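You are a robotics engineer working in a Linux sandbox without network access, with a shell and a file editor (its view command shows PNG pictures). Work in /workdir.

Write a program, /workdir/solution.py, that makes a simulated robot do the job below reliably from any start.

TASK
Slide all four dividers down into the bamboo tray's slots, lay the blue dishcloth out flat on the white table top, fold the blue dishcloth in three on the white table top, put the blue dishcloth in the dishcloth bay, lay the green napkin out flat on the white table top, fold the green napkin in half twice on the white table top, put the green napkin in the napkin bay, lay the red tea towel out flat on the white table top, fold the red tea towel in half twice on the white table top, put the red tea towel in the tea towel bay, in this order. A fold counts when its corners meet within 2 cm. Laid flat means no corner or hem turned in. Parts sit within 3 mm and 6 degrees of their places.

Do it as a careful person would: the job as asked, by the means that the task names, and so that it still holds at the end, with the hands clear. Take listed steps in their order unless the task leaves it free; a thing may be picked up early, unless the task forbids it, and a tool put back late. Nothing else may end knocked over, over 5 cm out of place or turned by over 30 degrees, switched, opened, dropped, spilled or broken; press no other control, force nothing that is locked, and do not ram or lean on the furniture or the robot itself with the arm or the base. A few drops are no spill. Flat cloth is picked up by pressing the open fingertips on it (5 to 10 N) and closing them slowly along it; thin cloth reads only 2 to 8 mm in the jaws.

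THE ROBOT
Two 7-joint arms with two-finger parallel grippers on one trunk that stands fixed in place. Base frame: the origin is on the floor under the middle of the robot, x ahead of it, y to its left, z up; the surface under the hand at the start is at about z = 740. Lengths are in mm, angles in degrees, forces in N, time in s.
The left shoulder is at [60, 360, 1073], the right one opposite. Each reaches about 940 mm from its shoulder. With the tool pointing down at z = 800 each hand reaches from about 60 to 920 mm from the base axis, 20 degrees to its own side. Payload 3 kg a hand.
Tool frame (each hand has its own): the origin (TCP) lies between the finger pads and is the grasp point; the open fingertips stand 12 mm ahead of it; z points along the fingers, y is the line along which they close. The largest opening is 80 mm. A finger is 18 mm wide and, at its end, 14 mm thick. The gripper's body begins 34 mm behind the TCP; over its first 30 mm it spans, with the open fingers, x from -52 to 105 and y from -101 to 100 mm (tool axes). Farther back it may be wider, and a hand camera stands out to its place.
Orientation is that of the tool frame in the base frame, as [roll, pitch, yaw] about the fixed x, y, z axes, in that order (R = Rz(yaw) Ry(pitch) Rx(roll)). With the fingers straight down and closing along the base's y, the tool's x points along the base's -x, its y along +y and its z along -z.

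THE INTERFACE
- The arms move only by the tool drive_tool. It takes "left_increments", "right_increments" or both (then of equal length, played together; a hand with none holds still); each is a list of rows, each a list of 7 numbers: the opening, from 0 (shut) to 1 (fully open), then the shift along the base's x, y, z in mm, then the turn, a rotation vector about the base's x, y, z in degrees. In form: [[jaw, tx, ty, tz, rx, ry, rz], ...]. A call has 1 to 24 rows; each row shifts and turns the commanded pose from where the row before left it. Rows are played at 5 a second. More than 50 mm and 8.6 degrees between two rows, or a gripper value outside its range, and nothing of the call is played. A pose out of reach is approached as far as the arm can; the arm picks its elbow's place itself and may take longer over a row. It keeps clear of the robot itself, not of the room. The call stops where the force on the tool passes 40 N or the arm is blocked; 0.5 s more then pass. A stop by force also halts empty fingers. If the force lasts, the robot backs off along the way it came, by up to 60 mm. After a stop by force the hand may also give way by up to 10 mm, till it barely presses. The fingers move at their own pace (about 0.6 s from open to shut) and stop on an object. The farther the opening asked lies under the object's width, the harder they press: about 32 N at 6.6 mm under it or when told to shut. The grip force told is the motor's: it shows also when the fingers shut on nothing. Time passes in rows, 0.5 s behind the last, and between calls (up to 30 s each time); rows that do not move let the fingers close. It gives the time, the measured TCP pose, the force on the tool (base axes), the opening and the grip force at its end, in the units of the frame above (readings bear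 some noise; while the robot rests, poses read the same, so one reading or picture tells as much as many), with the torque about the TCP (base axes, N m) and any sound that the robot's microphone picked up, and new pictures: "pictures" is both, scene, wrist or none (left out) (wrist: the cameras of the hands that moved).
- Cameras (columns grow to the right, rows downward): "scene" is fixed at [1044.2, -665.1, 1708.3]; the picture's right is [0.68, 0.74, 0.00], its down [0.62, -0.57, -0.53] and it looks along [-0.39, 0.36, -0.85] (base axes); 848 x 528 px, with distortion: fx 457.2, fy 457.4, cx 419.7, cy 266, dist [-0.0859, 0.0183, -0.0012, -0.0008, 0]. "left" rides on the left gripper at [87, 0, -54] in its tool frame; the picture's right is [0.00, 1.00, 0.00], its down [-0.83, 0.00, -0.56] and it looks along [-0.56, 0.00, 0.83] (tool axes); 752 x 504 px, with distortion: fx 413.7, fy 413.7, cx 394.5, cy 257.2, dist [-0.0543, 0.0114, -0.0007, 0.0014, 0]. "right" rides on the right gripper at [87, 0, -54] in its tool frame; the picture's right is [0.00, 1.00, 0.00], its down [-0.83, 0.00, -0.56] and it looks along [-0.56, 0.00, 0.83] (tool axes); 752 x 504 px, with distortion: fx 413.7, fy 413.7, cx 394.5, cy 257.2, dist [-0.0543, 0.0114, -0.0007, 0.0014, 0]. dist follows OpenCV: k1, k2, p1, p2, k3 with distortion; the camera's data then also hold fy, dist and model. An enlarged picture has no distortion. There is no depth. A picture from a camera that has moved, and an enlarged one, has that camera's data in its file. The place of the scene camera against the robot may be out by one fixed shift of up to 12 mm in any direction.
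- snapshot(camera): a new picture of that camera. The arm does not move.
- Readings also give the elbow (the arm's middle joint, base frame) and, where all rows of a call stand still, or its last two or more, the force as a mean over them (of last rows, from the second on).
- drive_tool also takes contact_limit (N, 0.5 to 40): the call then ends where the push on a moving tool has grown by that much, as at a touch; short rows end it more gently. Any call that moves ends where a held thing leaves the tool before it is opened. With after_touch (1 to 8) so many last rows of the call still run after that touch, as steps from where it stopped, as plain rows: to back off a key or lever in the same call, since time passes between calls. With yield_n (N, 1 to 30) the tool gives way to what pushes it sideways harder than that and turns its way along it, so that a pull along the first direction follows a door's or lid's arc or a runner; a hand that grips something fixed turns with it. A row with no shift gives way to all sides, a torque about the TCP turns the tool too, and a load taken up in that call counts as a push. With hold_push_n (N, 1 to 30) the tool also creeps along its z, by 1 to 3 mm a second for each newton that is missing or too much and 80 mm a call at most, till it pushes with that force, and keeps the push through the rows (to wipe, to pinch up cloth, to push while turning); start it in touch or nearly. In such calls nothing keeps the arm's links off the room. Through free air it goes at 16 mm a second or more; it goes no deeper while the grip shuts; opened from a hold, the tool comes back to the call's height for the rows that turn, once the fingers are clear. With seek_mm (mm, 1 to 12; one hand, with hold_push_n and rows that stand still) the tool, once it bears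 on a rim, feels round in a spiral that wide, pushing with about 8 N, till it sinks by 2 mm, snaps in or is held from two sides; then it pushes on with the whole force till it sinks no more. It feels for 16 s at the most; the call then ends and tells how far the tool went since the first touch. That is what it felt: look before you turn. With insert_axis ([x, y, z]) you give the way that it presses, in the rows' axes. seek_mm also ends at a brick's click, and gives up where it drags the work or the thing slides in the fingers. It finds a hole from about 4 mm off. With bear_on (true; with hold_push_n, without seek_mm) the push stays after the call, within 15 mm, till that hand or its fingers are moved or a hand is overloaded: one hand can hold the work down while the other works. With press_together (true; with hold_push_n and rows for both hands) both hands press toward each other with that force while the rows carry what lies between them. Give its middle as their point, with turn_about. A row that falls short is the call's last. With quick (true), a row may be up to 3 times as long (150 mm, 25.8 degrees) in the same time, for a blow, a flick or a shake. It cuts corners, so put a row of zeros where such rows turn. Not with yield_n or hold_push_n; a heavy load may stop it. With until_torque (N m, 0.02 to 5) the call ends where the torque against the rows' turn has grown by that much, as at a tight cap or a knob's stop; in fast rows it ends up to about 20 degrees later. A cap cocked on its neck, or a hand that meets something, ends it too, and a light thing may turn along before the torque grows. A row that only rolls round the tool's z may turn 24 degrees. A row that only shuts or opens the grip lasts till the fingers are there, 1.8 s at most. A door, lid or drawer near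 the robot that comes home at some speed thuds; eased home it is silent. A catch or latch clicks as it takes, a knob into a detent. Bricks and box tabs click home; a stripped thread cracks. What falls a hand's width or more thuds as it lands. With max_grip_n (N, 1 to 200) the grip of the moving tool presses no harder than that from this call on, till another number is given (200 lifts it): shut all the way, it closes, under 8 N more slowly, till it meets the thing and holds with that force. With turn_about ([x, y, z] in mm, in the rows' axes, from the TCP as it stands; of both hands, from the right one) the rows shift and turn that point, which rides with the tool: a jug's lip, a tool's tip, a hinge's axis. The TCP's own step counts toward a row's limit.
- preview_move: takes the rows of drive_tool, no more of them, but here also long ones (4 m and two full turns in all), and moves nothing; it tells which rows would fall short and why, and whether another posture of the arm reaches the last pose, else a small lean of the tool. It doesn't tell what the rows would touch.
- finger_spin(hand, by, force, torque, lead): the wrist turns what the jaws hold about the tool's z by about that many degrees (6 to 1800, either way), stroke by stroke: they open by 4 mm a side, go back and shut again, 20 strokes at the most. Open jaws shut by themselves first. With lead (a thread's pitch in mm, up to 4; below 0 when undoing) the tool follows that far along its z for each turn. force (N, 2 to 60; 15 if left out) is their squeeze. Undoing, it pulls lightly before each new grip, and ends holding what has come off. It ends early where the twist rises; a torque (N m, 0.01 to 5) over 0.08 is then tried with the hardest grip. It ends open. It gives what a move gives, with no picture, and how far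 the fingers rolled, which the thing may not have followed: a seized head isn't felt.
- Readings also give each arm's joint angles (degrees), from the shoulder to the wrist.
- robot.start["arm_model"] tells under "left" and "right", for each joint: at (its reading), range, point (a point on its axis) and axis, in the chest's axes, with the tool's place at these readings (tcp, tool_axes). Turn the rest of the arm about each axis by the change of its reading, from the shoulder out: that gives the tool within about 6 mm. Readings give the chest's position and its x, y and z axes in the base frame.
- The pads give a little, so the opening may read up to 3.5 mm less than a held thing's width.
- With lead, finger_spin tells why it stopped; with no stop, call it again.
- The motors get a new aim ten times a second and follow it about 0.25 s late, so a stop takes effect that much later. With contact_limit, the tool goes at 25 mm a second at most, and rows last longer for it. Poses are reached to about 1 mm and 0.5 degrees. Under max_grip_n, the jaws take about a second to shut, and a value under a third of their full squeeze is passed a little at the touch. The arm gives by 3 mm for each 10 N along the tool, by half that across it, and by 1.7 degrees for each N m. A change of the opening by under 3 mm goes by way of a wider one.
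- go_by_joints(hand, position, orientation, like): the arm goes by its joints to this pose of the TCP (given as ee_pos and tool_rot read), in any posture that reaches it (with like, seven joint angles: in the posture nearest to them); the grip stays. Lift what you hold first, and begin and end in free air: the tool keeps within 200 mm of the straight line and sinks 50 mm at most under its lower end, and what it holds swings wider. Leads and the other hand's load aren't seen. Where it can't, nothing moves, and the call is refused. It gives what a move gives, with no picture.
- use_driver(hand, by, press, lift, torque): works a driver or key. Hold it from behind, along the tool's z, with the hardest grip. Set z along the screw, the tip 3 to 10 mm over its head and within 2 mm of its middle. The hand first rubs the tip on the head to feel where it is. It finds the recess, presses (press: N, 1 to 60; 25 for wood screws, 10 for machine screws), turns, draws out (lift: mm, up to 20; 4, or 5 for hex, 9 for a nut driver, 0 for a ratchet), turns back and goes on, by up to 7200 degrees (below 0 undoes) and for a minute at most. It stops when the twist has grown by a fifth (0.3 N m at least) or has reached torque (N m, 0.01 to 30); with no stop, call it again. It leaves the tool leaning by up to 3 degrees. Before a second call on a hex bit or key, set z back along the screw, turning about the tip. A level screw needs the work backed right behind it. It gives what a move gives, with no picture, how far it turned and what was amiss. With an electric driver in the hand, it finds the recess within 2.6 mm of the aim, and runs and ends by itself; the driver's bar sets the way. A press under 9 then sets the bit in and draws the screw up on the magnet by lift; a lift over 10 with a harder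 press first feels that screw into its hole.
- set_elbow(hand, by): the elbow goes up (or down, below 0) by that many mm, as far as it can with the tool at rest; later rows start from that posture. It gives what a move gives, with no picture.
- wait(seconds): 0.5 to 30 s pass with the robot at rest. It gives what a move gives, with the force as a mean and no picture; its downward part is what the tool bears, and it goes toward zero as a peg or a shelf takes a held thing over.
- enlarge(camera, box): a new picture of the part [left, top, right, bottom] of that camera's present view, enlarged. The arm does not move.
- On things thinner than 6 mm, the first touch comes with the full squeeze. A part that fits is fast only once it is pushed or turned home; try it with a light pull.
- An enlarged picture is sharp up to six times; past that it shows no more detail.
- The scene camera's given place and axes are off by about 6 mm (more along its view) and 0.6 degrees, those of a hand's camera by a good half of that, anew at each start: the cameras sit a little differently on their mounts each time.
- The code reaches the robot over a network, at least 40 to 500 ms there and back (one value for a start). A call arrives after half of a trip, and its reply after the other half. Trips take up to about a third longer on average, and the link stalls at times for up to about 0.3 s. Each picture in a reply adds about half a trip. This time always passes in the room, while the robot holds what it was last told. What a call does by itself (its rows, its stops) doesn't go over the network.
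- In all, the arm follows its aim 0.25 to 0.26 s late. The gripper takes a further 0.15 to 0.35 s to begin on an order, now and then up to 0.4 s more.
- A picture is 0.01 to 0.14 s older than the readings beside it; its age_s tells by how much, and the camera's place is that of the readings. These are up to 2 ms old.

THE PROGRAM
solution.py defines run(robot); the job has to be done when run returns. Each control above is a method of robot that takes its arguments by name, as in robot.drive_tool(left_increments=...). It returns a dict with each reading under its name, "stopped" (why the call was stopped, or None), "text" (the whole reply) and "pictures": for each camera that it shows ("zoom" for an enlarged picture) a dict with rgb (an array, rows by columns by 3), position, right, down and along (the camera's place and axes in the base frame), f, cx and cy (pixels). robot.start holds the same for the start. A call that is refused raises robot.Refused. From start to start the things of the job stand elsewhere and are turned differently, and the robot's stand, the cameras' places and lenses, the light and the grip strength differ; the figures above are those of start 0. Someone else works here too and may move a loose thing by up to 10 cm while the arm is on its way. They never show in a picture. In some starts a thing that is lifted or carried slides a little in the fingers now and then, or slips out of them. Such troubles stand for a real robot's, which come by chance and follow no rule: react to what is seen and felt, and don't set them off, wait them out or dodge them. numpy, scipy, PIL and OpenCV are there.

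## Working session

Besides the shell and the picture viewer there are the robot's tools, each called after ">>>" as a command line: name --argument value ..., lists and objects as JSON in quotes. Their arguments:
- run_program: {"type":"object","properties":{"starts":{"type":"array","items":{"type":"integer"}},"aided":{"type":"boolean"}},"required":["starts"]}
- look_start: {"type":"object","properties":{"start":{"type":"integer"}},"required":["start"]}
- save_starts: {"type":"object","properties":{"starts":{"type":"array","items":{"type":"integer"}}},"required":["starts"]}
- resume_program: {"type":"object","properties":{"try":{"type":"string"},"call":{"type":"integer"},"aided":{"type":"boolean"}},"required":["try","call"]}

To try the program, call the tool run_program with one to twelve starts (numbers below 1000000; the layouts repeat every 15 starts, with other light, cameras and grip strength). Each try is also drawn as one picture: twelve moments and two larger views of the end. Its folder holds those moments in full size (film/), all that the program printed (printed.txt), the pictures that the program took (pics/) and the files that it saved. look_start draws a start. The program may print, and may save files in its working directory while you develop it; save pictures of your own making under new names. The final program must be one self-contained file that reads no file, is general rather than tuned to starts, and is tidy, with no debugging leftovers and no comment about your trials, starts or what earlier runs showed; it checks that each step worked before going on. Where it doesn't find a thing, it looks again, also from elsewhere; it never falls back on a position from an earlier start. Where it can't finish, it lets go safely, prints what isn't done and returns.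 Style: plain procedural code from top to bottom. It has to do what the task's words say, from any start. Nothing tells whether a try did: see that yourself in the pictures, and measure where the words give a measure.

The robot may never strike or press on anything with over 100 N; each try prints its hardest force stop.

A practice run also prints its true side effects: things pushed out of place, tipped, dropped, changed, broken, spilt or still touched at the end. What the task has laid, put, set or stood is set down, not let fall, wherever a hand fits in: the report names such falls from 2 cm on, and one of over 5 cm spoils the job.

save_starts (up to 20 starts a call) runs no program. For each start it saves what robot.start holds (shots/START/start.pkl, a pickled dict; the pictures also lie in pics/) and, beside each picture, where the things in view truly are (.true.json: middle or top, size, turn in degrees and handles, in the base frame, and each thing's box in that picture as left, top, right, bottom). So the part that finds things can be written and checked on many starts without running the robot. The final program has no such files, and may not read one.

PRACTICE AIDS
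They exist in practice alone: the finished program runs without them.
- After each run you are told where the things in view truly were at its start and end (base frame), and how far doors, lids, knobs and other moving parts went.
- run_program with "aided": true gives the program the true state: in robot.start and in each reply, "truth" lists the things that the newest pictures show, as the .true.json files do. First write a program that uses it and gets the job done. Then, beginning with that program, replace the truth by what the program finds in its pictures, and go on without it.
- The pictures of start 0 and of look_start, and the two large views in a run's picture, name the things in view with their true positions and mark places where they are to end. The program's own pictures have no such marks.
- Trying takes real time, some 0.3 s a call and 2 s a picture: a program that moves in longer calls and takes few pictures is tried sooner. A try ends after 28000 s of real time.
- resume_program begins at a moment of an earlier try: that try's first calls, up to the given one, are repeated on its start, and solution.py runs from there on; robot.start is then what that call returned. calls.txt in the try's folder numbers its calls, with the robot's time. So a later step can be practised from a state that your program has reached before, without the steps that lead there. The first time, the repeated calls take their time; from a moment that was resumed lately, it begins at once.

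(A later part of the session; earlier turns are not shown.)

```bash
cd /workdir && cat src/a_motion.py src/b_camera.py src/i_run.py
```

```text
import itertools
import math

import cv2
import numpy as np
from scipy import ndimage, optimize
from scipy.spatial.transform import Rotation

# Lengths are in mm, angles in degrees, forces in N; places are in the robot's base frame.
HANDS = ("left", "right")
DOWN = np.diag([-1.0, 1.0, -1.0])
UP = np.array([0.0, 0.0, 1.0])
SHOULDER = {"left": np.array([60.0, 360.0, 1073.0]), "right": np.array([60.0, -360.0, 1073.0])}
CAMERA_IN_TOOL = np.array([87.0, 0.0, -54.0])
CAMERA_PITCH = 34.3
FINGERTIP = 12.0
TABLE = 740.0

state = {}


# ---------------------------------------------------------------- geometry

def unit(v):
    return np.asarray(v, float) / max(np.linalg.norm(v), 1e-9)


def heading(angle):
    return np.array([math.cos(math.radians(angle)), math.sin(math.radians(angle)), 0.0])


def bearing(v):
    return math.degrees(math.atan2(v[1], v[0]))


def wrap(angle, period=360.0):
    return (angle + period / 2) % period - period / 2


def turn(axis, angle):
    return Rotation.from_rotvec(unit(axis) * angle, degrees=True).as_matrix()


def at(p, z):
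    return np.array([p[0], p[1], z], float)


def tool(yaw, lean=0.0, toward=0.0):
    """Fingers down, turned by yaw, their tips then swung by lean toward the given bearing."""
    return turn(heading(toward - 90), lean) @ turn(UP, yaw) @ DOWN


def reach_margin(hand, p, R):
    """How much farther the arm could stretch at this tool pose."""
    flange = np.asarray(p) - 207 * R[:, 2] - SHOULDER[hand]
    along = flange @ R[:, 2]
    return 700 - math.hypot(along, np.linalg.norm(flange - along * R[:, 2]) - 88)


# ---------------------------------------------------------------- motion

def position(hand):
    return np.array(state["reply"][hand + "_ee_pos"], float)


def orientation(hand):
    return Rotation.from_euler("xyz", state["reply"][hand + "_tool_rot"], degrees=True).as_matrix()


def opening(hand):
    return state["reply"][hand + "_grip_width"]


def aim(hand):
    return state["aim"][hand]


def take_reply(reply):
    """Keep the newest readings, and hold the tracked aim of each hand close to where it really is."""
    state["reply"] = reply
    for hand in HANDS:
        p, R, jaw = aim(hand)
        miss = position(hand) - p
        twist = Rotation.from_matrix(orientation(hand) @ R.T).as_rotvec()
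        gain = 1.0 if np.linalg.norm(miss) > 2.5 or np.linalg.norm(twist) > 0.02 else 0.3
        state["aim"][hand] = (p + gain * miss, Rotation.from_rotvec(gain * twist).as_matrix() @ R, jaw)
    return reply


def way(hand, p=None, R=None, jaw=None, speed=240.0, rows=1):
    """A waypoint of one hand; what is left out stays as it is. jaw is the opening in mm."""
    return {hand: (p, R, jaw), "speed": speed, "rows": rows}


def both(*ways):
    """Waypoints of different hands, to be reached together."""
    joined = {key: value for w in ways for key, value in w.items()}
    return {**joined, "speed": min(w["speed"] for w in ways), "rows": max(w["rows"] for w in ways)}


def yaw_and_swing(hand, R):
    """An orientation as a turn about the vertical, within the wrist's range, followed by a swing of the fingers."""
    quaternion = Rotation.from_matrix(R @ DOWN).as_quat()
    middle = 40.0 if hand == "right" else -40.0
    yaw = middle + wrap(2 * bearing(quaternion[[3, 2]]) - middle)
    return np.r_[yaw, Rotation.from_matrix(R @ tool(yaw).T).as_rotvec(degrees=True)]


def go(*ways, pictures=None, tries=3, **options):
    """Drive through the waypoints in as few calls as possible; a plain move that falls short is taken up again."""
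    hands = [h for h in HANDS if any(h in w for w in ways)]
    quick = any(w["speed"] > 250 for w in ways)
    now = dict(state["aim"])
    steps = []
    for w in ways:
        legs, count = {}, w["rows"]
        for h in hands:
            goal = [now[h][i] if v is None else v for i, v in enumerate(w.get(h, (None,) * 3))]
            legs[h] = [np.r_[p, yaw_and_swing(h, R), jaw] for p, R, jaw in (now[h], goal)]
            change = legs[h][1] - legs[h][0]
            count = max(count, math.ceil(np.linalg.norm(change[:3]) * 5 / w["speed"] - 1e-6),
                        math.ceil(1.1 * np.linalg.norm(change[3:7]) / (8.0 * max(1.0, w["speed"] / 250))))
        for k in range(count):
            rows = {}
            for h, (first, last) in legs.items():
                v = first + (last - first) * (k + 1) / count
                R = Rotation.from_rotvec(v[4:7], degrees=True).as_matrix() @ tool(v[3])
                spin = Rotation.from_matrix(R @ now[h][1].T).as_rotvec(degrees=True)
                rows[h] = [float(np.clip(v[7] / 80, 0, 1)), *map(float, v[:3] - now[h][0]), *map(float, spin)]
                now[h] = (v[:3], R, v[7])
            steps.append((rows, dict(now)))
    for first in range(0, len(steps), 24):
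        part = steps[first:first + 24]
        arguments = {h + "_increments": [rows[h] for rows, _ in part] for h in hands}
        if pictures and first + 24 >= len(steps):
            arguments["pictures"] = pictures
        state["aim"] = {**state["aim"], **{h: part[-1][1][h] for h in hands}}
        reply = take_reply(state["robot"].drive_tool(**arguments, **options, **({"quick": True} if quick else {})))
        if reply["stopped"]:
            break
        misses = [max(np.linalg.norm(position(h) - aims[h][0]) for h in hands) for _, aims in part]
        if misses[-1] > 15 and tries > 1 and not options:
            note("short", np.round(misses), tries)
            rest = steps[first + int(np.argmin(misses)):]
            return go(*[both(*[way(h, *aims[h]) for h in hands]) for _, aims in rest], pictures=pictures, tries=tries - 1)
    return reply


def begin(robot):
    state.update(robot=robot, reply=robot.start, aim={}, filled=[], mount={h: np.zeros(6) for h in HANDS})
    for hand in HANDS:
        shut = robot.start[hand + "_finger_force"] > 5
        state["aim"][hand] = (position(hand), orientation(hand), 0.0 if shut else min(opening(hand), 80.0))


def camera_pose(p, yaw, tilt=0.0):
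    """The tool pose that puts a hand's camera at p, looking down; tilt swings its view toward yaw."""
    R = tool(yaw, tilt - CAMERA_PITCH, yaw)
    return np.asarray(p, float) - R @ CAMERA_IN_TOOL, R


def park(hand):
    side = 1 if hand == "left" else -1
    return way(hand, [420, 470 * side, 1050], tool(0), speed=450)


def unwind(hand):
    """Bring an arm whose shoulder has wound itself round back to its plain posture; the hand has to be in free air."""
    if abs(state["reply"][hand + "_joint angles"][2]) > 60:
        note("unwind", hand, state["reply"][hand + "_joint angles"])
        try:
            take_reply(state["robot"].go_by_joints(hand=hand, position=[630, 340 if hand == "left" else -340, 1010],
                                                   orientation=[180, 0, 180], like=[0, 10, 0, 115, 0, 55, 0]))
        except state["robot"].Refused:
            pass


def viewpoint(hand, target, height, yaw, tilts=(0, 12, 24, 34)):
    """A tool pose in reach from which the camera has the target in view, as steeply as can be."""
    inward = unit(at(SHOULDER[hand] - at(target, 0), 0))
    for shift in range(0, 600, 20):
        for tilt in tilts:
            eye = at(target, TABLE + height) - heading(yaw) * height * math.tan(math.radians(tilt)) * 0.85
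            p, R = camera_pose(eye + shift * inward, yaw, tilt)
            if reach_margin(hand, p, R) > 8:
                return p, R
    return p, R


# ---------------------------------------------------------------- cameras

def project(cam, points):
    """Pixel coordinates of points of the base frame."""
    d = np.asarray(points, float) - cam["position"]
    depth = np.maximum(d @ cam["along"], 1.0)
    x, y = np.clip(d @ cam["right"] / depth, -1.4, 1.4), np.clip(d @ cam["down"] / depth, -1.4, 1.4)
    if cam.get("dist") is not None:
        k1, k2, p1, p2, k3 = cam["dist"]
        r2 = x * x + y * y
        gain = 1 + r2 * (k1 + r2 * (k2 + r2 * k3))
        x, y = (x * gain + 2 * p1 * x * y + p2 * (r2 + 2 * x * x),
                y * gain + p1 * (r2 + 2 * y * y) + 2 * p2 * x * y)
    return np.stack([cam["f"] * x + cam["cx"], cam.get("fy", cam["f"]) * y + cam["cy"]], -1)


def sample(image, pixels, outside=0):
    """Values of a picture at an array of pixel coordinates."""
    pixels = np.asarray(pixels, np.float32)
    grid = pixels.reshape(-1, pixels.shape[-2], 2)
    values = cv2.remap(image, grid, None, cv2.INTER_LINEAR, borderValue=(outside,) * 3)
    return values.reshape(pixels.shape[:-1] + image.shape[2:])


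def plane_grid(box, z, step=1.0):
    """Points of a level plane; rows run along x and columns along y."""
    xs, ys = np.meshgrid(np.arange(box[0], box[1], step), np.arange(box[2], box[3], step), indexing="ij")
    return np.stack([xs, ys, np.full_like(xs, z, dtype=float)], -1)


def remounted(cam, mount):
    """The camera shifted and turned in its own axes by three lengths and three angles."""
    axes = np.column_stack([cam["right"], cam["down"], cam["along"]])
    turned = axes @ Rotation.from_rotvec(mount[3:], degrees=True).as_matrix()
    return {**cam, "position": cam["position"] + axes @ mount[:3],
            "right": turned[:, 0], "down": turned[:, 1], "along": turned[:, 2]}


def finger_mask(cam, gap):
    """The pixels of a hand's camera that its own fingers may cover."""
    c, s = math.cos(math.radians(CAMERA_PITCH)), math.sin(math.radians(CAMERA_PITCH))
    own = {**cam, "position": CAMERA_IN_TOOL, "right": np.array([0.0, 1.0, 0.0]),
           "down": np.array([-c, 0.0, -s]), "along": np.array([-s, 0.0, c])}
    mask = np.zeros(cam["rgb"].shape[:2], np.uint8)
    for side in (-1, 1):
        corners = [(x, side * (gap / 2 + y), z) for x in (-12, 12)
                   for y, z in ((-4, 14), (17, 14), (-4, -10), (18, -3), (4, -30), (38, -30))]
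        cv2.fillConvexPoly(mask, cv2.convexHull(np.int32(project(own, corners))), 1)
    return mask > 0


def make_view(cam, valid):
    """A picture with the table's colour taken as white; valid marks the pixels that can be trusted."""
    rgb = cam["rgb"].astype(np.float32) + 4
    spread = np.log(rgb.max(2) / rgb.min(2))
    light = rgb.mean(2)
    bright = valid & (light > 0.6 * np.percentile(light[valid], 90)) & (rgb.max(2) < 250)
    pale = bright & (spread < np.clip(np.percentile(np.r_[spread[bright], 0], 15) + 0.1, 0.33, 0.55))
    white = np.median(rgb[pale], 0) if pale.sum() > 2000 else np.full(3, np.percentile(light, 90))
    colour = (rgb / white).astype(np.float32)
    logs = np.log(cv2.GaussianBlur(colour, (0, 0), 0.7))
    return {**cam, "colour": colour, "logs": logs, "valid": valid.astype(np.float32)}


def view_of(hand):
    """The newest picture of a hand's camera, ready for measuring."""
    picture = state["reply"]["pictures"].get(hand) or state["robot"].snapshot(camera=hand)["pictures"][hand]
    cam = remounted(picture, state["mount"][hand])
    return make_view(cam, ~finger_mask(cam, opening(hand)))


def scene_view(corners):
    """A new picture of the scene camera, ready for measuring the part of the table within these corners."""
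    cam = state["robot"].snapshot(camera="scene")["pictures"]["scene"]
    return make_view(cam, cv2.fillConvexPoly(np.zeros(cam["rgb"].shape[:2], np.uint8), np.int32(project(cam, corners)), 1) > 0)


def look(hand, target, height, yaw, *others, tilts=(0, 12, 24, 34)):
    """Bring a hand's camera over the target and take a picture; others are waypoints of the other hand."""
    go(both(way(hand, *viewpoint(hand, target, height, yaw, tilts), 80, speed=450), *others), pictures="wrist")
    return view_of(hand)


def seen(view, points):
    return sample(view["valid"], project(view, points)) > 0.99


def hue_and_depth(logs):
    """The hue (0 is red, 45 orange, 90 yellow) and the depth of a colour, whatever the light on it."""
    red, yellow = logs[..., 0] - logs[..., 1], logs[..., 1] - logs[..., 2]
    return np.degrees(np.arctan2(yellow, red)), np.hypot(red, yellow)


def is_bamboo(logs):
    hue, depth = hue_and_depth(logs)
    return (hue > 47) & (hue < 80) & (depth > 0.3)


def is_walnut(logs, yellowest=44):
    hue, depth = hue_and_depth(logs)
    return (hue > 8) & (hue < yellowest) & (depth > 0.17)


def is_table(logs):
    return (np.ptp(logs, axis=-1) < 0.22) & (logs.mean(-1) > -1.1)


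def table_map(views, box, z, step, test):
    """Per point of a level plane, the share of the pictures showing it in which it passes the test; nan if none does."""
    grid = plane_grid(box, z, step)
    votes, count = 0.0, 0.0
    for view in views:
        pixels = project(view, grid)
        shown = sample(view["valid"], pixels) > 0.99
        votes, count = votes + shown * test(sample(view["logs"], pixels)), count + shown
    return np.where(count > 0, votes / np.maximum(count, 1), np.nan)


# ---------------------------------------------------------------- the job

def do_job(undone):
    """Work through the job in its order, striking each step that is done from the list."""
    if not survey():
        return
    state["home"] = state["tray"].copy()
    filled = put_in_dividers()
    put_tray_back()
    if not filled:
        return
    undone.pop(0)
    calibrate_left_camera()
    names = list(CLOTHS)
    for k, name in enumerate(names):
        clear_work_area(names[k + 1:])
        if put_away(name) != "in its bay":
            break
        undone.pop(0)
    put_tray_back()


def run(robot):
    begin(robot)
    undone = ["slide the dividers into the tray's slots"] + [f"lay out and fold the {name} and put it in its bay" for name in CLOTHS]
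    try:
        do_job(undone)
    except robot.Refused as refusal:
        print("Stopped, since a move was refused:", refusal)
    set_down_cloth()
    go(both(*map(park, HANDS)))
    for step in undone:
        print("Not done:", step)
```

```bash
cd /workdir && cat src/e_outline.py src/f_handling.py
```

```text
# ---------------------------------------------------------------- seeing the cloths

# For each cloth: the range of its hue, the least depth of its colour, its short and long side, the length of outline
# that gives a hem's direction, the fingers' gap that pinches up one layer, the most that the jaws read on that, and whether it is to be folded in three.
CLOTHS = {
    "blue dishcloth": {"hue": (-160, -100), "depth": 0.24, "sides": (250, 250), "leg": 12, "gap": 49, "one layer": 12, "thirds": True},
    "green napkin": {"hue": (105, 165), "depth": 0.2, "sides": (250, 250), "leg": 12, "gap": 42, "one layer": 2.35, "thirds": False},
    "red tea towel": {"hue": (-20, 20), "depth": 0.15, "sides": (260, 370), "leg": 24, "gap": 42, "one layer": 12, "thirds": False},
}


def colour_test(name):
    def test(logs):
        hue, depth = hue_and_depth(logs)
        low, high = CLOTHS[name]["hue"]
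        return (hue > low) & (hue < high) & (depth > CLOTHS[name]["depth"]) & (logs.max(-1) > -1.7)
    return test


def divider_mask(view):
    """The pixels that show the dividers in the tray, whose wood can pass for red."""
    mask = np.zeros(view["valid"].shape, np.uint8)
    for box, _ in tray_shape()[len(TRAY):]:
        corners = placed(state["tray"], list(itertools.product(*(np.reshape(box, (3, 2)) + [-3, 3]))))
        cv2.fillConvexPoly(mask, cv2.convexHull(np.int32(project(view, corners))), 1)
    return mask


def outline_of(view, name, z=TABLE + 2):
    """The cloth's outline, anticlockwise in steps of 1 mm, and for each point whether the picture is cut off there."""
    x, y = view["position"][:2]
    box = (state["edge"] - 90, 1160, max(y - 620, state["tray"][1] - 200), min(y + 620, state["tray"][1] + 1120))
    pixels = project(view, plane_grid(box, z))
    shown = sample(view["valid"], pixels) > 0.99
    mask = cv2.morphologyEx(np.uint8(colour_test(name)(sample(view["logs"], pixels)) & shown), cv2.MORPH_OPEN, np.ones((2, 2)))
    if name == "red tea towel":
        mask[sample(divider_mask(view), pixels) > 0] = 0
        mask = cv2.morphologyEx(mask, cv2.MORPH_CLOSE, cv2.getStructuringElement(cv2.MORPH_ELLIPSE, (45, 45)))
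    contours = cv2.findContours(mask, cv2.RETR_EXTERNAL, cv2.CHAIN_APPROX_NONE)[0]
    if not contours or max(map(cv2.contourArea, contours)) < 600:
        return None, None
    cells = max(contours, key=cv2.contourArea)[:, 0, ::-1]
    cut = cv2.erode(np.uint8(shown), np.ones((7, 7)), borderValue=0)[tuple(cells.T)] == 0
    points = ndimage.gaussian_filter1d(cells + [box[0] - 0.5, box[2] - 0.5], 1.0, axis=0, mode="wrap")
    run = np.r_[0, np.cumsum(np.linalg.norm(np.diff(points, axis=0), axis=1))]
    steps = np.arange(0, run[-1] + 0.5)
    outline = np.column_stack([np.interp(steps, run, points[:, 0]), np.interp(steps, run, points[:, 1]), 0 * steps + z])
    return outline, np.interp(steps, run, cut) > 0


def area_of(outline):
    return cv2.contourArea(np.float32(outline[:, :2]))


def middle_of(outline):
    moments = cv2.moments(np.float32(outline[:, :2]))
    return np.array([moments["m10"] / moments["m00"], moments["m01"] / moments["m00"], TABLE])


def corners_of(outline, cut, span=12):
    """The outline's corners, those most like a true corner of the cloth first.

    Each has its tip, the bearing that leads from there into the cloth, its angle and its rating from 0 to 1."""
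    def shifted(k):
        return np.roll(outline, -k, 0)

    ahead, behind = shifted(9) - outline, outline - shifted(-9)
    bend = np.degrees(np.arctan2(np.cross(behind, ahead)[:, 2], (ahead * behind).sum(1)))
    peaks = (bend == ndimage.maximum_filter1d(bend, 17, mode="wrap")) & (bend > 35)
    corners = []
    for i in np.flatnonzero(peaks & ~ndimage.maximum_filter1d(cut, 21, mode="wrap")):
        lines, straight = [], []
        for side in (1, -1):
            leg = outline.take(i + side * np.arange(3, 60), 0, mode="wrap")
            start, direction = leg[:span].mean(0), unit(leg[span - 3:span + 1].mean(0) - leg[:4].mean(0))
            astray = np.abs(np.cross(leg - start, direction)[:, 2]) > span / 12 + 0.12 * np.arange(len(leg))
            lines.append((start, direction))
            straight.append(3 + np.r_[astray, True].argmax())
        (a, u), (b, v) = lines
        angle = (bearing(v) - bearing(u)) % 360
        if 10 < angle < 150:
            tip = a + u * np.cross(b - a, v)[2] / np.cross(u, v)[2]
            blunt = np.linalg.norm(outline - tip, axis=1).min() * math.sin(math.radians(angle / 2)) / 0.7
            rating = (math.exp(-((angle - 88) / (45 if angle < 88 else 25)) ** 2) * math.exp(-(max(blunt - span / 10, 0) / 1.8) ** 2)
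                      * min(1, min(straight) / 28) * min(1, 0.4 + sum(straight) / 150))
            corners.append({"tip": outline[i], "inward": bearing(u) + angle / 2, "angle": angle, "rating": rating})
    return sorted(corners, key=lambda c: -c["rating"])


def covers(outline, points):
    """Whether each point lies within the outline."""
    origin = outline[:, :2].min(0) - 2
    mask = np.zeros(np.int32(np.ptp(outline[:, :2], axis=0) + 5), np.uint8)
    cv2.fillPoly(mask, [np.int32(outline[:, 1::-1] - origin[::-1] + 0.5)], 1)
    cells = np.clip(np.int32(np.asarray(points)[..., :2] - origin + 0.5), 0, np.array(mask.shape) - 1)
    return mask[cells[..., 0], cells[..., 1]] > 0


def quadrangle_of(outline):
    """The corners (near right, far right, far left, near left) in which the outline's four sides would meet."""
    box = np.array([at(p, outline[0, 2]) for p in cv2.boxPoints(cv2.minAreaRect(np.float32(outline[:, :2])))])
    box = box[np.argsort([bearing(p - box.mean(0)) for p in box])]
    box = np.roll(box, -np.argmin(box[:, 0] + box[:, 1]), 0)
    for _ in range(2):
        sides = np.roll(box, -1, 0) - box
        lengths = np.linalg.norm(sides, axis=1)
        along = ((outline[:, None] - box) * sides).sum(2) / lengths ** 2
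        nearest = np.abs(np.cross(outline[:, None] - box, sides)[..., 2] / lengths).argmin(1)
        lines = []
        for k in range(4):
            points = outline[(nearest == k) & (np.abs(along[:, k] - 0.5) < 0.44), :2]
            if len(points) < 10:
                return box
            line = cv2.fitLine(np.float32(points), cv2.DIST_HUBER, 1.5, 0.01, 0.01).ravel()
            lines.append((at(line[2:], outline[0, 2]), at(line[:2], 0)))
        crossings = [(a, u, b, v, np.cross(u, v)[2]) for (a, u), (b, v) in zip(lines[-1:] + lines[:-1], lines)]
        if min(abs(c[4]) for c in crossings) < 0.5:
            return box
        box = np.array([a + u * np.cross(b - a, v)[2] / sine for a, u, b, v, sine in crossings])
    return box


def side_lengths(corners):
    """The lengths of the right, far, left and near side."""
    return np.linalg.norm(np.roll(corners, -1, 0) - corners, axis=1)


def departure(outline, corners):
    """How far the outline strays from the quadrangle, and the quadrangle's corners from the outline."""
    polygon = np.float32(corners[:, :2])
    astray = max(abs(cv2.pointPolygonTest(polygon, tuple(map(float, p[:2])), True)) for p in outline[::3])
    return astray, max(np.linalg.norm(outline - c, axis=1).min() for c in corners)


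def seen_along(corners, direction):
    """The same corners, beginning with the side that runs most nearly along this bearing."""
    sides = np.roll(corners, -1, 0) - corners
    return np.roll(corners, -np.argmax(sides @ heading(direction) / side_lengths(corners)), 0)


def inner_points(outline):
    """Points of the table within the outline, and how far in each of them is."""
    low, high = outline.min(0) - 4, outline.max(0) + 4
    grid = plane_grid((low[0], high[0], low[1], high[1]), TABLE, 2.0)
    depths = 2 * ndimage.distance_transform_edt(covers(outline, grid))
    return grid[depths > 0], depths[depths > 0]


# ---------------------------------------------------------------- handling cloth

SIDE = {"left": 1, "right": -1}
OTHER = {"left": "right", "right": "left"}


def work_place(x, y=0.0):
    """A point of the table, with y counted from the line beside the tray on which the cloths are worked."""
    return np.array([x, np.clip(state["home"][1] + 505, -60, 60) + y, TABLE])


def reaching(hand, p, R):
    """The orientation R, leaning out no more than it must for the hand to reach p."""
    axis = heading(bearing(np.asarray(p) - SHOULDER[hand]) - 90)
    leans = np.arange(0, 71, 2.0)
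    margins = [reach_margin(hand, p, turn(axis, lean) @ R) for lean in leans]
    return turn(axis, leans[np.argmax(np.minimum(margins, 8))]) @ R


def carry(hand, p, R, **pace):
    return way(hand, p, reaching(hand, p, R), **pace)


def has_cloth(hand):
    return aim(hand)[2] < 0.1 and 0.8 < opening(hand) < 40


def both_hold():
    return all(map(has_cloth, HANDS))


def see_cloth(name, near, height):
    """Look down on a cloth till all of it shows. Gives its outline, and where the picture cuts that off."""
    for _ in range(3):
        hand = "left" if near[1] > 0 else "right"
        back = 0 if inside_tray(near) else 0.15 * height
        view = look(hand, near - [back, 0, 0], height, -180 * SIDE[hand], park(OTHER[hand]))
        outline, cut = outline_of(view, name)
        if outline is None or not cut.any():
            break
        near, height = at((outline.min(0) + outline.max(0)) / 2, TABLE), height + 40
    return outline, cut


def find_cloth(name, near, height=480):
    """As see_cloth, but a cloth that isn't there is sought all over the table. The outline is None if it is nowhere."""
    outline, cut = see_cloth(name, near, height)
    for place in (work_place(680, 300), work_place(680, -100), at(state["tray"], TABLE), work_place(900, 100)):
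        if outline is None:
            outline, cut = see_cloth(name, place, 540)
    return outline, cut


def over(spot, R, height=0.0):
    """Where the TCP is when the fingertips' lowest edge stands this high over cloth at the spot."""
    edge = FINGERTIP * R[:, 2] - 9 * R[:, 0] * np.clip(R[2, 0] * 8, -1, 1)
    return at(spot, TABLE + 3 + height) - edge


def leaning(hand, spot, yaw, lean=0.0, most=24):
    """The orientation for a pinch, leaning only so that both fingertips stay level; None where the spot is out of reach."""
    for change in sorted(range(-50, 19, 2), key=abs):
        R = tool(yaw, lean + change, yaw)
        if -most <= lean + change <= 23 and reach_margin(hand, over(spot, R, 28), R) > 2:
            return R
    return None


def press_on(poses, gaps, force):
    """Set the fingertips down on the cloth; poses gives each hand's spot and orientation. Gives whether they got there."""
    def above(height, **pace):
        return both(*[way(hand, over(spot, R, height), R, **pace) for hand, (spot, R) in poses.items()])

    for hand in poses:
        unwind(hand)
    go(both(*[carry(hand, over(spot, R, 80), R, jaw=gaps[hand], speed=450) for hand, (spot, R) in poses.items()],
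            *[park(hand) for hand in HANDS if hand not in poses and not has_cloth(hand)]))
    if any(inside_tray(spot, 40) for spot, _ in poses.values()):
        go(above(9, speed=25), contact_limit=4)
    else:
        go(above(28, speed=140), above(6, speed=60))
    if any(np.linalg.norm((position(hand) - over(spot, R))[:2]) > 10 for hand, (spot, R) in poses.items()):
        note("press_on missed", [position(hand) - over(spot, R) for hand, (spot, R) in poses.items()])
        return False
    for _ in range(3):
        go(both(*[way(hand, rows=5) for hand in poses]), hold_push_n=force)
        if all(state["reply"][hand + "_force"][2] > force / 3 for hand in poses):
            break
    return True


def pinch(poses, gaps, force=7):
    """Press the open fingertips on the cloth and close them slowly along it. Gives whether every hand got hold."""
    if press_on(poses, gaps, force):
        for _ in range(3):
            if not go(both(*[way(hand, jaw=0, rows=3) for hand in poses]), hold_push_n=force)["stopped"]:
                break
    note("pinch", {h: (gaps[h], position(h)[2], opening(h)) for h in poses})
    return all(map(has_cloth, poses))


def rise(hands, height=70):
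    go(both(*[carry(hand, aim(hand)[0] + height * UP, aim(hand)[1], speed=200) for hand in hands]))


def let_go(hands, gap=60):
    if hands:
        go(both(*[way(hand, jaw=gap) for hand in hands]))
        rise(hands)


def release(hands, outward, gap):
    """Undo a pinch: the finger on the cloth's side stays where it is while the other one opens toward the bearing."""
    shifts = {hand: at(aim(hand)[1][:, 1] * (aim(hand)[1][:, 1] @ heading(outward)), 0) for hand in hands}
    if go(both(*[way(hand, aim(hand)[0] + shifts[hand] * gap / 2, jaw=gap, rows=5) for hand in hands]),
          both(*[way(hand, rows=2) for hand in hands]))["stopped"]:
        go(both(*[way(hand, jaw=gap) for hand in hands]))
    rise(hands, 90)


def set_down_cloth():
    """Bring whatever cloth is still held well over the table, lower it, and let go with both hands."""
    for _ in range(3):
        held = [hand for hand in HANDS if has_cloth(hand)]
        nearest = min((position(hand)[0] for hand in held), default=np.inf)
        if nearest < state["edge"] + 90:
            rise(held, 70)
            inward = [state["edge"] + 230 - nearest, 0, 0]
            go(both(*[carry(hand, aim(hand)[0] + inward, aim(hand)[1], speed=150) if hand in held else park(hand) for hand in HANDS]))
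    if held:
        floor = TABLE + 35 + TRAY_RIM * any(inside_tray(aim(hand)[0], 110) for hand in held)
        go(both(*[carry(hand, at(aim(hand)[0], min(floor, aim(hand)[0][2])), aim(hand)[1], speed=150) for hand in held]))
    let_go(HANDS)


def take_heap(outline, near):
    """Pinch a cloth near a point, well within its outline and clear of the tray's walls. Gives the hand that holds it, or None."""
    points, depths = inner_points(outline)
    walls = distance_to(tray_shape()[1:], state["tray"], points + 30 * UP)
    merit = (np.minimum(depths, 40) - 3 * np.maximum(42 - walls, 0) - 3 * np.maximum(state["edge"] + 45 - points[:, 0], 0)
             - np.linalg.norm(points - near, axis=1) / 6)
    merits = {hand: merit - np.maximum(np.linalg.norm((points - SHOULDER[hand])[:, :2], axis=1) - 700, 0) ** 2 / 1000
              - 100 * (hand == "left") * inside_tray(points, 100) for hand in HANDS}
    hand = max(HANDS, key=lambda h: merits[h].max())
    spot = points[merits[hand].argmax()]
    gap = 70 if walls[merits[hand].argmax()] > 65 else 44
    R = leaning(hand, spot, bearing(spot - SHOULDER[hand]) - 180 * SIDE[hand], most=34)
    if R is not None and pinch({hand: (spot, R)}, {hand: gap}):
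        return hand
    let_go([hand], gap)
    return None


def clear_work_area(names):
    """Move those of these cloths aside that lie where another one is to be spread out."""
    for name, aside in zip(names[::-1], (work_place(670, 430), work_place(880, 350))):
        near = work_place(750, 250)
        for _ in range(3):
            outline, _ = find_cloth(name, near)
            if outline is None or outline[:, 1].min() > work_place(0, 235)[1] - 40 * (outline[:, 0].min() > 790):
                break
            shot("aside " + name, outline)
            near = middle_of(outline)
            hand = take_heap(outline, near)
            if hand:
                R, height = aim(hand)[1], TABLE + 0.75 * CLOTHS[name]["sides"][1]
                goal = aside if hand == "left" else work_place(680, 50)
                go(carry(hand, at(aim(hand)[0], height), R), carry(hand, at(goal, height), R), way(hand, rows=2),
                   carry(hand, at(goal, TABLE + 45), R, speed=150))
                near = at(position(hand), TABLE)
                set_down_cloth()


def hem_leans(axis, span):
    """The yaw and lean of each hand at a hem that runs from the right one to the left one; close together, they lean apart."""
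    room = np.interp(wrap(axis - 90) + 90, [0, 45, 90, 135, 180], [255, 180, 180, 195, 285])
    lean = np.clip((room - span) / 6, 0, 17)
    return {hand: (axis - 90 - 90 * SIDE[hand], lean * (1 - 0.3 * SIDE[hand] * heading(axis)[0])) for hand in HANDS}


def hold(span, middle, height, axis, **pace):
    """The waypoint at which a held hem lies along this axis, this high over the place of its middle."""
    ways = []
    for hand, (yaw, lean) in hem_leans(axis, span).items():
        R = tool(yaw, lean, yaw)
        ways.append(carry(hand, over(middle + SIDE[hand] * span / 2 * heading(axis), R, height), R, **pace))
    return both(*ways)


def swing(span, first, last, **pace):
    """Waypoints that take a held hem in small turns from one (middle, height, axis) to another."""
    count = max(math.ceil(abs(last[2] - first[2]) / 15), 1)
    return [hold(span, *[a + (b - a) * k / count for a, b in zip(first, last)], **pace) for k in range(count + 1)]


def axis_from(right, left):
    return wrap(bearing(left - right) - 90) + 90
```

```bash
cd /workdir && cat src/g_flatten.py
```

```text
# ---------------------------------------------------------------- laying a cloth out flat

def is_flat(name, outline):
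    """Whether the outline is that of the whole cloth, with all four corners out, and the cloth lies well for folding."""
    short, long = CLOTHS[name]["sides"]
    corners = quadrangle_of(outline)
    misfit = min(np.abs(side_lengths(corners) - [a, b, a, b]).max() for a, b in ((short, long), (long, short)))
    sharp = [c["tip"] for c in corners_of(outline, np.zeros(len(outline), bool), CLOTHS[name]["leg"]) if c["rating"] > 0.6]
    out = [np.linalg.norm(outline - c, axis=1).min() < 8.5 or any(np.linalg.norm(tip - c) < 13 for tip in sharp) for c in corners]
    return (misfit < 14 and departure(outline, corners)[0] < 11 and all(out) and area_of(outline) > 0.955 * short * long
            and corners[:, 0].min() > state["edge"] and first_fold_grip(name, outline) is not None)


def rate(name, corners, shunned, on_top):
    """Give each corner its worth and the way to pinch it: on its top layer, or else astride all its layers.

    shunned lists the places at which pinches have missed."""
    for corner in corners:
        misses = sum(np.linalg.norm((corner["tip"] - p)[:2]) < 15 for p in shunned)
        single = on_top and corner["angle"] > 65
        corner["worth"] = (corner["rating"] + 0.05) * 0.35 ** misses
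        corner["gap"] = CLOTHS[name]["gap"] if single else 60
        corner["depth"] = (corner["gap"] / 2 + 13 if single else 18) + np.clip((88 - corner["angle"]) / 5, 0, 8) + 5 * min(misses, 2)
    return corners


def corners_from(name, outline, cut, origin):
    """The outline's corners and its point farthest from the origin; each tells how far out it lies, from 0 to 1."""
    corners = corners_of(outline, cut, CLOTHS[name]["leg"])[:8]
    distances = np.linalg.norm((outline - origin)[:, :2], axis=1) * (outline[:, 0] > state["edge"] + 25)
    k = distances.argmax()
    if not cut[k]:
        around = outline.take(range(k - 35, k + 36), 0, mode="wrap").mean(0)
        corners.append({"tip": outline[k], "inward": bearing(around - outline[k]), "angle": 66, "rating": 0.08})
    return [{**corner, "out": np.linalg.norm((corner["tip"] - origin)[:2]) / max(distances[k], 1)} for corner in corners]


def far_corners(outline):
    """The two far corners of a cloth that lies nearly flat, however blunt they are."""
    tips = [outline[np.linalg.norm(outline - corner, axis=1).argmin()] for corner in quadrangle_of(outline)[1:3]]
    return [{"tip": tip, "inward": bearing(middle_of(outline) - tip), "angle": 88, "rating": 0.8, "out": 1.0} for tip in tips]


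def corner_pose(hand, corner, toward=None, lean=0):
    """The spot and orientation at which a hand pinches a corner, or None; toward is the yaw that leaves it untwisted."""
    spot = at(corner["tip"] + (corner["depth"] - lean / 3 * (corner["gap"] == 60)) * heading(corner["inward"]), TABLE)
    middle = bearing(spot - SHOULDER[hand]) - 45 * SIDE[hand]
    toward = middle if toward is None else toward
    wanted = toward + wrap(corner["inward"] - toward)
    yaw = np.clip(wanted, max(middle - 155, -40 * SIDE[hand] - 175), min(middle + 155, -40 * SIDE[hand] + 175))
    R = leaning(hand, spot, yaw, lean * (abs(wrap(yaw - toward)) < 80))
    on_table = spot[0] - abs(heading(yaw)[1]) * (corner["gap"] / 2 + 7) > state["edge"] + 6 and not inside_tray(spot, 60)
    return (spot, R) if R is not None and on_table and abs(yaw - wanted) < 25 else None


def hands_fit(poses):
    """Whether both hands can stand at these spots without meeting."""
    if any(pose is None for pose in poses.values()):
        return False
    chord = at(sum(SIDE[hand] * (spot - 110 * R[:, 2]) for hand, (spot, R) in poses.items()), 0)
    facing = [-SIDE[hand] * unit(chord) @ R for hand, (_, R) in poses.items()]
    bulk = sum(max(55, 130 * abs(y) + 15 * abs(x), 115 * x + 30 * abs(y)) for x, y, _ in facing)
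    arms = np.interp(bearing(chord), [0, 45, 90, 135, 180], [228, 111, 111, 168, 261])
    return 3 < bearing(chord) < 177 and np.linalg.norm(chord) > max(bulk, arms) + 18


def like_a_side(name, distance):
    """How well a distance between two corners fits a side of the cloth, from 0 to 1; the long side counts for more."""
    return max(weight * math.exp(-((distance - side + 8) / 28) ** 2) for side, weight in zip(CLOTHS[name]["sides"], (0.6, 1.0)))


def best_pair(name, corners):
    """The two corners that promise most when taken with both hands, as {hand: (corner, pose)}; empty if none do."""
    best = (0.12, {})
    for (right, left), lean in itertools.product(itertools.permutations(corners, 2), (0, 9, 17)):
        distance, axis = np.linalg.norm(left["tip"] - right["tip"]), axis_from(right["tip"], left["tip"])
        merit = right["worth"] * left["worth"] * (0.2 + like_a_side(name, distance)) * (distance > 185) * (1 - lean / 100)
        if merit > best[0]:
            poses = {"left": corner_pose("left", left, axis - 180, lean), "right": corner_pose("right", right, axis, lean)}
            if hands_fit(poses):
                best = (merit, {"left": (left, poses["left"]), "right": (right, poses["right"])})
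    return best[1]


def best_single(corners):
    """The corner that promises most for one hand, as {hand: (corner, pose)}; empty if none does."""
    for corner in sorted(corners, key=lambda c: -c["worth"] * (0.3 + c["out"])):
        for hand in sorted(HANDS, key=lambda h: np.linalg.norm(corner["tip"] - SHOULDER[h])):
            pose = corner_pose(hand, corner)
            if pose is not None and corner["worth"] > 0.04:
                return {hand: (corner, pose)}
    return {}


def best_partner(name, corners, holder, for_side):
    """The corner that the free hand had best take; for_side weighs one at a side's distance against the farthest one."""
    hand, held = OTHER[holder], at(position(holder), TABLE)

    def merit(corner):
        distance = np.linalg.norm(corner["tip"] - held) + 12
        return corner["worth"] * (for_side * like_a_side(name, distance) + 0.4 * corner["out"] ** (2 if for_side else 6)) * (distance > 150)

    for corner, lean in itertools.product(sorted(corners, key=merit, reverse=True), (0, 9, 17)):
        ends = {hand: corner["tip"], holder: held}
        pose = corner_pose(hand, corner, axis_from(ends["right"], ends["left"]) - 90 - 90 * SIDE[hand], lean)
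        if merit(corner) > 0.004 and hands_fit({hand: pose, holder: (held, orientation(holder))}):
            return {hand: (corner, pose)}
    return {}


def pinch_corners(chosen, shunned):
    """Pinch the chosen corners and try the hold. Gives the rating of what each hand holds; a missed place is shunned."""
    gaps = {hand: corner["gap"] for hand, (corner, _) in chosen.items()}
    pinch({hand: pose for hand, (_, pose) in chosen.items()}, gaps)
    arrived = {hand: np.linalg.norm(position(hand) - spot) < 35 for hand, (_, (spot, _)) in chosen.items()}
    rise(chosen, 30)
    note("held", {hand: (opening(hand), round(math.degrees(math.acos(min(-aim(hand)[1][2, 2], 1))))) for hand in chosen})
    missed = [hand for hand in chosen if not has_cloth(hand)]
    for hand in missed:
        shunned += [chosen[hand][0]["tip"]] * (1 if arrived[hand] else 4)
    let_go(missed, max(gaps.values()))
    return {hand: corner["rating"] for hand, (corner, _) in chosen.items() if hand not in missed}


def take_up(name, outline, cut, shunned, layered, tries):
    """Take a lying cloth by two corners, by one, or anywhere; the choice varies from try to try.

    Gives for each hand that has hold how surely that is a true corner."""
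    share = area_of(outline) / np.prod(CLOTHS[name]["sides"])
    doubled = layered and share < 0.65
    corners = far_corners(outline) if share > 0.9 and tries % 2 == 0 < tries else corners_from(name, outline, cut, middle_of(outline))
    rate(name, corners, shunned, doubled or (share > 0.9 and tries % 4 in (0, 3) and tries > 0))
    chosen = (not doubled and (share > 0.9 or tries % 3 != 2) and best_pair(name, corners)) or best_single(corners)
    shot("take %s %.2f" % (tries, share), outline, corners, [c["tip"] for c, _ in chosen.values()])
    if chosen and not (doubled and tries % 2):
        return {hand: rating * (0.2 if doubled else 1) for hand, rating in pinch_corners(chosen, shunned).items()}
    hand = take_heap(outline, outline[0] if doubled else middle_of(outline))
    return {hand: 0} if hand else {}


def lean_back(hand):
    """The waypoint at which a hand that holds the cloth leaves room for the other one."""
    p, R, _ = aim(hand)
    yaw = yaw_and_swing(hand, R)[0]
    return carry(hand, at(p, TABLE + 38 + 32 * inside_tray(p, 130)), tool(yaw, 20, yaw))


def take_partner(name, holder, trust, on_top, below):
    """Take a second corner of the drawn-out cloth with the free hand; with below, one of those that lie toward the robot."""
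    hand, shunned, square = OTHER[holder], [], len(set(CLOTHS[name]["sides"])) == 1
    while len(shunned) < 4 and has_cloth(holder):
        spot = position(holder)
        view = look(hand, (590, spot[1] + 270 * SIDE[hand]), 480, -180 * SIDE[hand], lean_back(holder))
        outline, cut = outline_of(view, name)
        if outline is None:
            return
        corners = rate(name, corners_from(name, outline, cut, spot + [3000 * below, 0, 0]), shunned, on_top)
        corners = [corner for corner in corners if not below or corner["tip"][0] < spot[0] - 90]
        chosen = best_partner(name, corners, holder, 3 if below else min(trust[holder] + 0.2, 1) * square)
        shot("%s %s %.2f" % ("apex" if below else "partner", on_top, trust[holder]), outline, corners, [c["tip"] for c, _ in chosen.values()])
        if not chosen:
            return
        if pinch_corners(chosen, shunned):
            if not (below and len(shunned) < 2 and CLOTHS[name]["one layer"] < opening(hand) < CLOTHS[name]["one layer"] + 1.5):
                trust[hand] = chosen[hand][0]["rating"] + 0.25
                return
            shunned.append(chosen[hand][0]["tip"])
            let_go([hand])


def hang_and_draw(name, hand):
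    """Let the cloth hang from one hand, and draw it out over the table so that its other corners show; the hand keeps hold."""
    length, tail = math.hypot(*CLOTHS[name]["sides"]) - 16, -102 * SIDE[hand]
    end, R = work_place(710, SIDE[hand] * (length - 170)), tool(tail)

    def place(back, height, **pace):
        return carry(hand, over(end + back * heading(tail), R, height), R, **pace)

    p, now, _ = aim(hand)
    go(both(carry(hand, at([max(p[0], state["edge"] + 70), p[1]], max(p[2], TABLE + 0.8 * length)), now), park(OTHER[hand])),
       place(length + 50, length + 40, speed=220), way(hand, rows=4))
    if has_cloth(hand):
        go(place(50, 34), place(0, 18, speed=150))


def stretch(name):
    """Lift the cloth with both hands and pull it straight between them. Gives their distance then, or 0 if one lost hold."""
    short, long = CLOTHS[name]["sides"]
    right, left = aim("right")[0], aim("left")[0]
    span, top = max(np.linalg.norm((left - right)[:2]) - 6, 130), (work_place(700), long + 5, 90)
    rise(HANDS, 70)
    if both_hold():
        go(*swing(span, (at((left + right) / 2, TABLE), 130, axis_from(right, left)), top), hold(span, *top, rows=2))
    if both_hold():
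        before = position("left") - position("right")
        more = max(math.hypot(short, long) - 10 - span, 10) / 2
        go(both(*[way(hand, aim(hand)[0] + SIDE[hand] * more * heading(90), speed=25) for hand in HANDS]), contact_limit=2.5)
        span += (position("left") - position("right") - before)[1] - 8
    note("stretched", round(np.linalg.norm((left - right)[:2])), round(span), [opening(h) for h in HANDS], (state["reply"]["stopped"] or "")[:70])
    watch("taut", 150)
    return span * both_hold()


def spread(name, span, hand):
    """Draw the hanging cloth out toward the far side, so that its lower corners show, and let go with one hand."""
    height = min(CLOTHS[name]["sides"][1], 290) - 20
    go(hold(span, work_place(530), height + 20, 90, speed=200), hold(span, work_place(530), height, 90, rows=2),
       hold(span, work_place(725), 36, 90, speed=200), hold(span, work_place(775), 12, 90, speed=150))
    spread_out = both_hold()
    if spread_out:
        let_go([hand])
    return spread_out


def share_on_table(name, span, length):
    """How much of the table behind a hem that is held at the near edge the cloth covers; the arms may hide a part of it."""
    edge, y = state["edge"], work_place(0)[1]
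    view = scene_view([work_place(x, side) for x, side in ((edge, -330), (1000, -330), (1000, 330), (edge, 330))])
    box = (edge + 20, edge + length, y - span / 2 - 50, y + span / 2 + 50)
    cloth = ndimage.binary_opening(table_map([view], box, TABLE + 3, 4, colour_test(name)) > 0.5)
    points = np.r_[plane_grid(box, TABLE, 4)[cloth], [position(hand) for hand in HANDS]]
    behind = plane_grid((edge + 55, edge + length - 80, y - span / 2 + 15, y + span / 2 - 15), TABLE, 4)
    return covers(cv2.convexHull(np.float32(points[:, :2]))[:, 0], behind).mean()


def lay_by_hem(name, span, length):
    """Draw the hanging cloth down on the table, and let its held hem go past the near edge, where that falls open.

    Where too little of the cloth lies on the table to keep it there, it is lifted again. Gives whether it was laid."""
    start, end = work_place(880), work_place(state["edge"] - 20)
    shallow = min(150, (start - end)[0] + 12 - length)
    go(hold(span, work_place(700), length + 10, 90), hold(span, start, length - 5, 90, speed=150), hold(span, start, length - 5, 90, rows=3))
    if both_hold():
        go(hold(span, start - [shallow, 0, 0], length - 50, 90, speed=400), hold(span, end + [70, 0, 0], 32, 90, speed=300),
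           hold(span, end, 8, 90, speed=150))
    covered = share_on_table(name, span, length)
    note("covered", covered, both_hold())
    watch("held", 110)
    if both_hold() and covered > 0.78:
        let_go(HANDS)
        return True
    if both_hold():
        go(hold(span, end, 60, 90), hold(span, work_place(640), length, 90))
    return False


def lay_by_a_side(name, trust, layered):
    """Pass the held cloth from corner to corner till two of one side are held, and lay it down by them.

    Gives the length of the sides that then run away from the robot; None if it was set down anyhow."""
    short, long = CLOTHS[name]["sides"]
    weaker, below, alone = min(trust, key=trust.get), False, 0
    for turns in range(8):
        held = [hand for hand in HANDS if has_cloth(hand)]
        if not held or alone > 1:
            break
        if len(held) == 1:
            if not below:
                hang_and_draw(name, held[0])
            take_partner(name, held[0], trust, short == long if below else layered and turns % 2 == 1, below)
            weaker = OTHER[held[0]] if below else held[0]
            alone = 0 if both_hold() else alone + (not below)
        span, below = stretch(name) if both_hold() and trust[weaker] else 0, False
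        if span > math.hypot(short, long) - 65:
            below = spread(name, span, weaker)
            continue
        length = long if span < short - 10 else short
        if 145 < span < long - 6 and lay_by_hem(name, span, length):
            return length
        layered = layered or 0 < span < long
        if both_hold():
            let_go([weaker])
    set_down_cloth()
    return None


def stroking(hand, start, end, yaw, lean):
    """The spot and orientation for a stroke of the shut fingers that keeps the gripper's body off the table, or None."""
    farthest = max(start, end, key=lambda p: np.linalg.norm(p - SHOULDER[hand]))
    body = np.array([(x, side * y, -34) for x, y in ((-32, 100), (32, 100), (105, 30)) for side in (-1, 1)])
    for angle in (yaw, -138 * SIDE[hand], -160 * SIDE[hand]):
        R = reaching(hand, over(farthest, DOWN), tool(angle, lean, angle))
        if (body @ R[2]).min() > -7 and reach_margin(hand, over(farthest, R), R) > 0:
            return start, R
    return None


def draw_smooth(name, outline, length):
    """Press the shut fingers on the far corners and draw the cloth away by them, which rolls out what lies behind."""
    short = CLOTHS[name]["sides"][0]
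    corners, (points, depths) = quadrangle_of(outline), inner_points(outline)
    near_hem = min(bay_place(name)[0], 590) - short / 6 if CLOTHS[name]["thirds"] else state["edge"] + (36 if length == short else 27)
    for farthest, lean in itertools.product((850, 835, 820, 805), (0, 10, 18)):
        poses, pulls = {}, {}
        for hand, corner in zip(HANDS, corners[[2, 1]]):
            spot = points[(np.linalg.norm(points - corner + [20, 14 * SIDE[hand], 0], axis=1) + 20 * np.maximum(12 - depths, 0)).argmin()]
            pull = min(np.clip(near_hem + length - corner[0], 20, 200), farthest - spot[0])
            pulls[hand] = np.array([pull, SIDE[hand] * (2 if pull > 30 else 8), 0])
            poses[hand] = stroking(hand, spot, spot + pulls[hand], (lean - 120) * SIDE[hand], lean)
        if hands_fit(poses):
            if press_on(poses, dict.fromkeys(HANDS, 4), 4):
                go(both(*[way(hand, aim(hand)[0] + pulls[hand], speed=60) for hand in HANDS]), hold_push_n=4)
            note("drawn", farthest, lean, pulls, state["reply"]["stopped"])
            rise(HANDS)
            return


def lay_out_flat(name, near, layered):
    """Lay a cloth out and smooth it till it lies flat. Gives its outline, or None.

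    layered tells that the cloth may lie doubled, corner on corner."""
    length, strokes, tries, shunned = None, 0, 0, []
    for _ in range(60):
        outline, cut = find_cloth(name, near)
        if outline is None or is_flat(name, outline):
            return outline
        near, share = middle_of(outline), area_of(outline) / np.prod(CLOTHS[name]["sides"])
        if length and share > 0.55 and strokes < 1 + (outline[:, 0].min() < state["edge"] + 4) * (1 + 2 * (share > 0.97)):
            shot("draw %.2f" % share, outline)
            draw_smooth(name, outline, length)
            near, strokes = near + [40, 0, 0], strokes + 1
        else:
            trust, length = take_up(name, outline, cut, shunned, layered, tries), None
            if trust:
                length = lay_by_a_side(name, trust, layered)
                near, strokes, tries, shunned, layered = work_place(620), 0, tries + 1, [], not length
    return None
```

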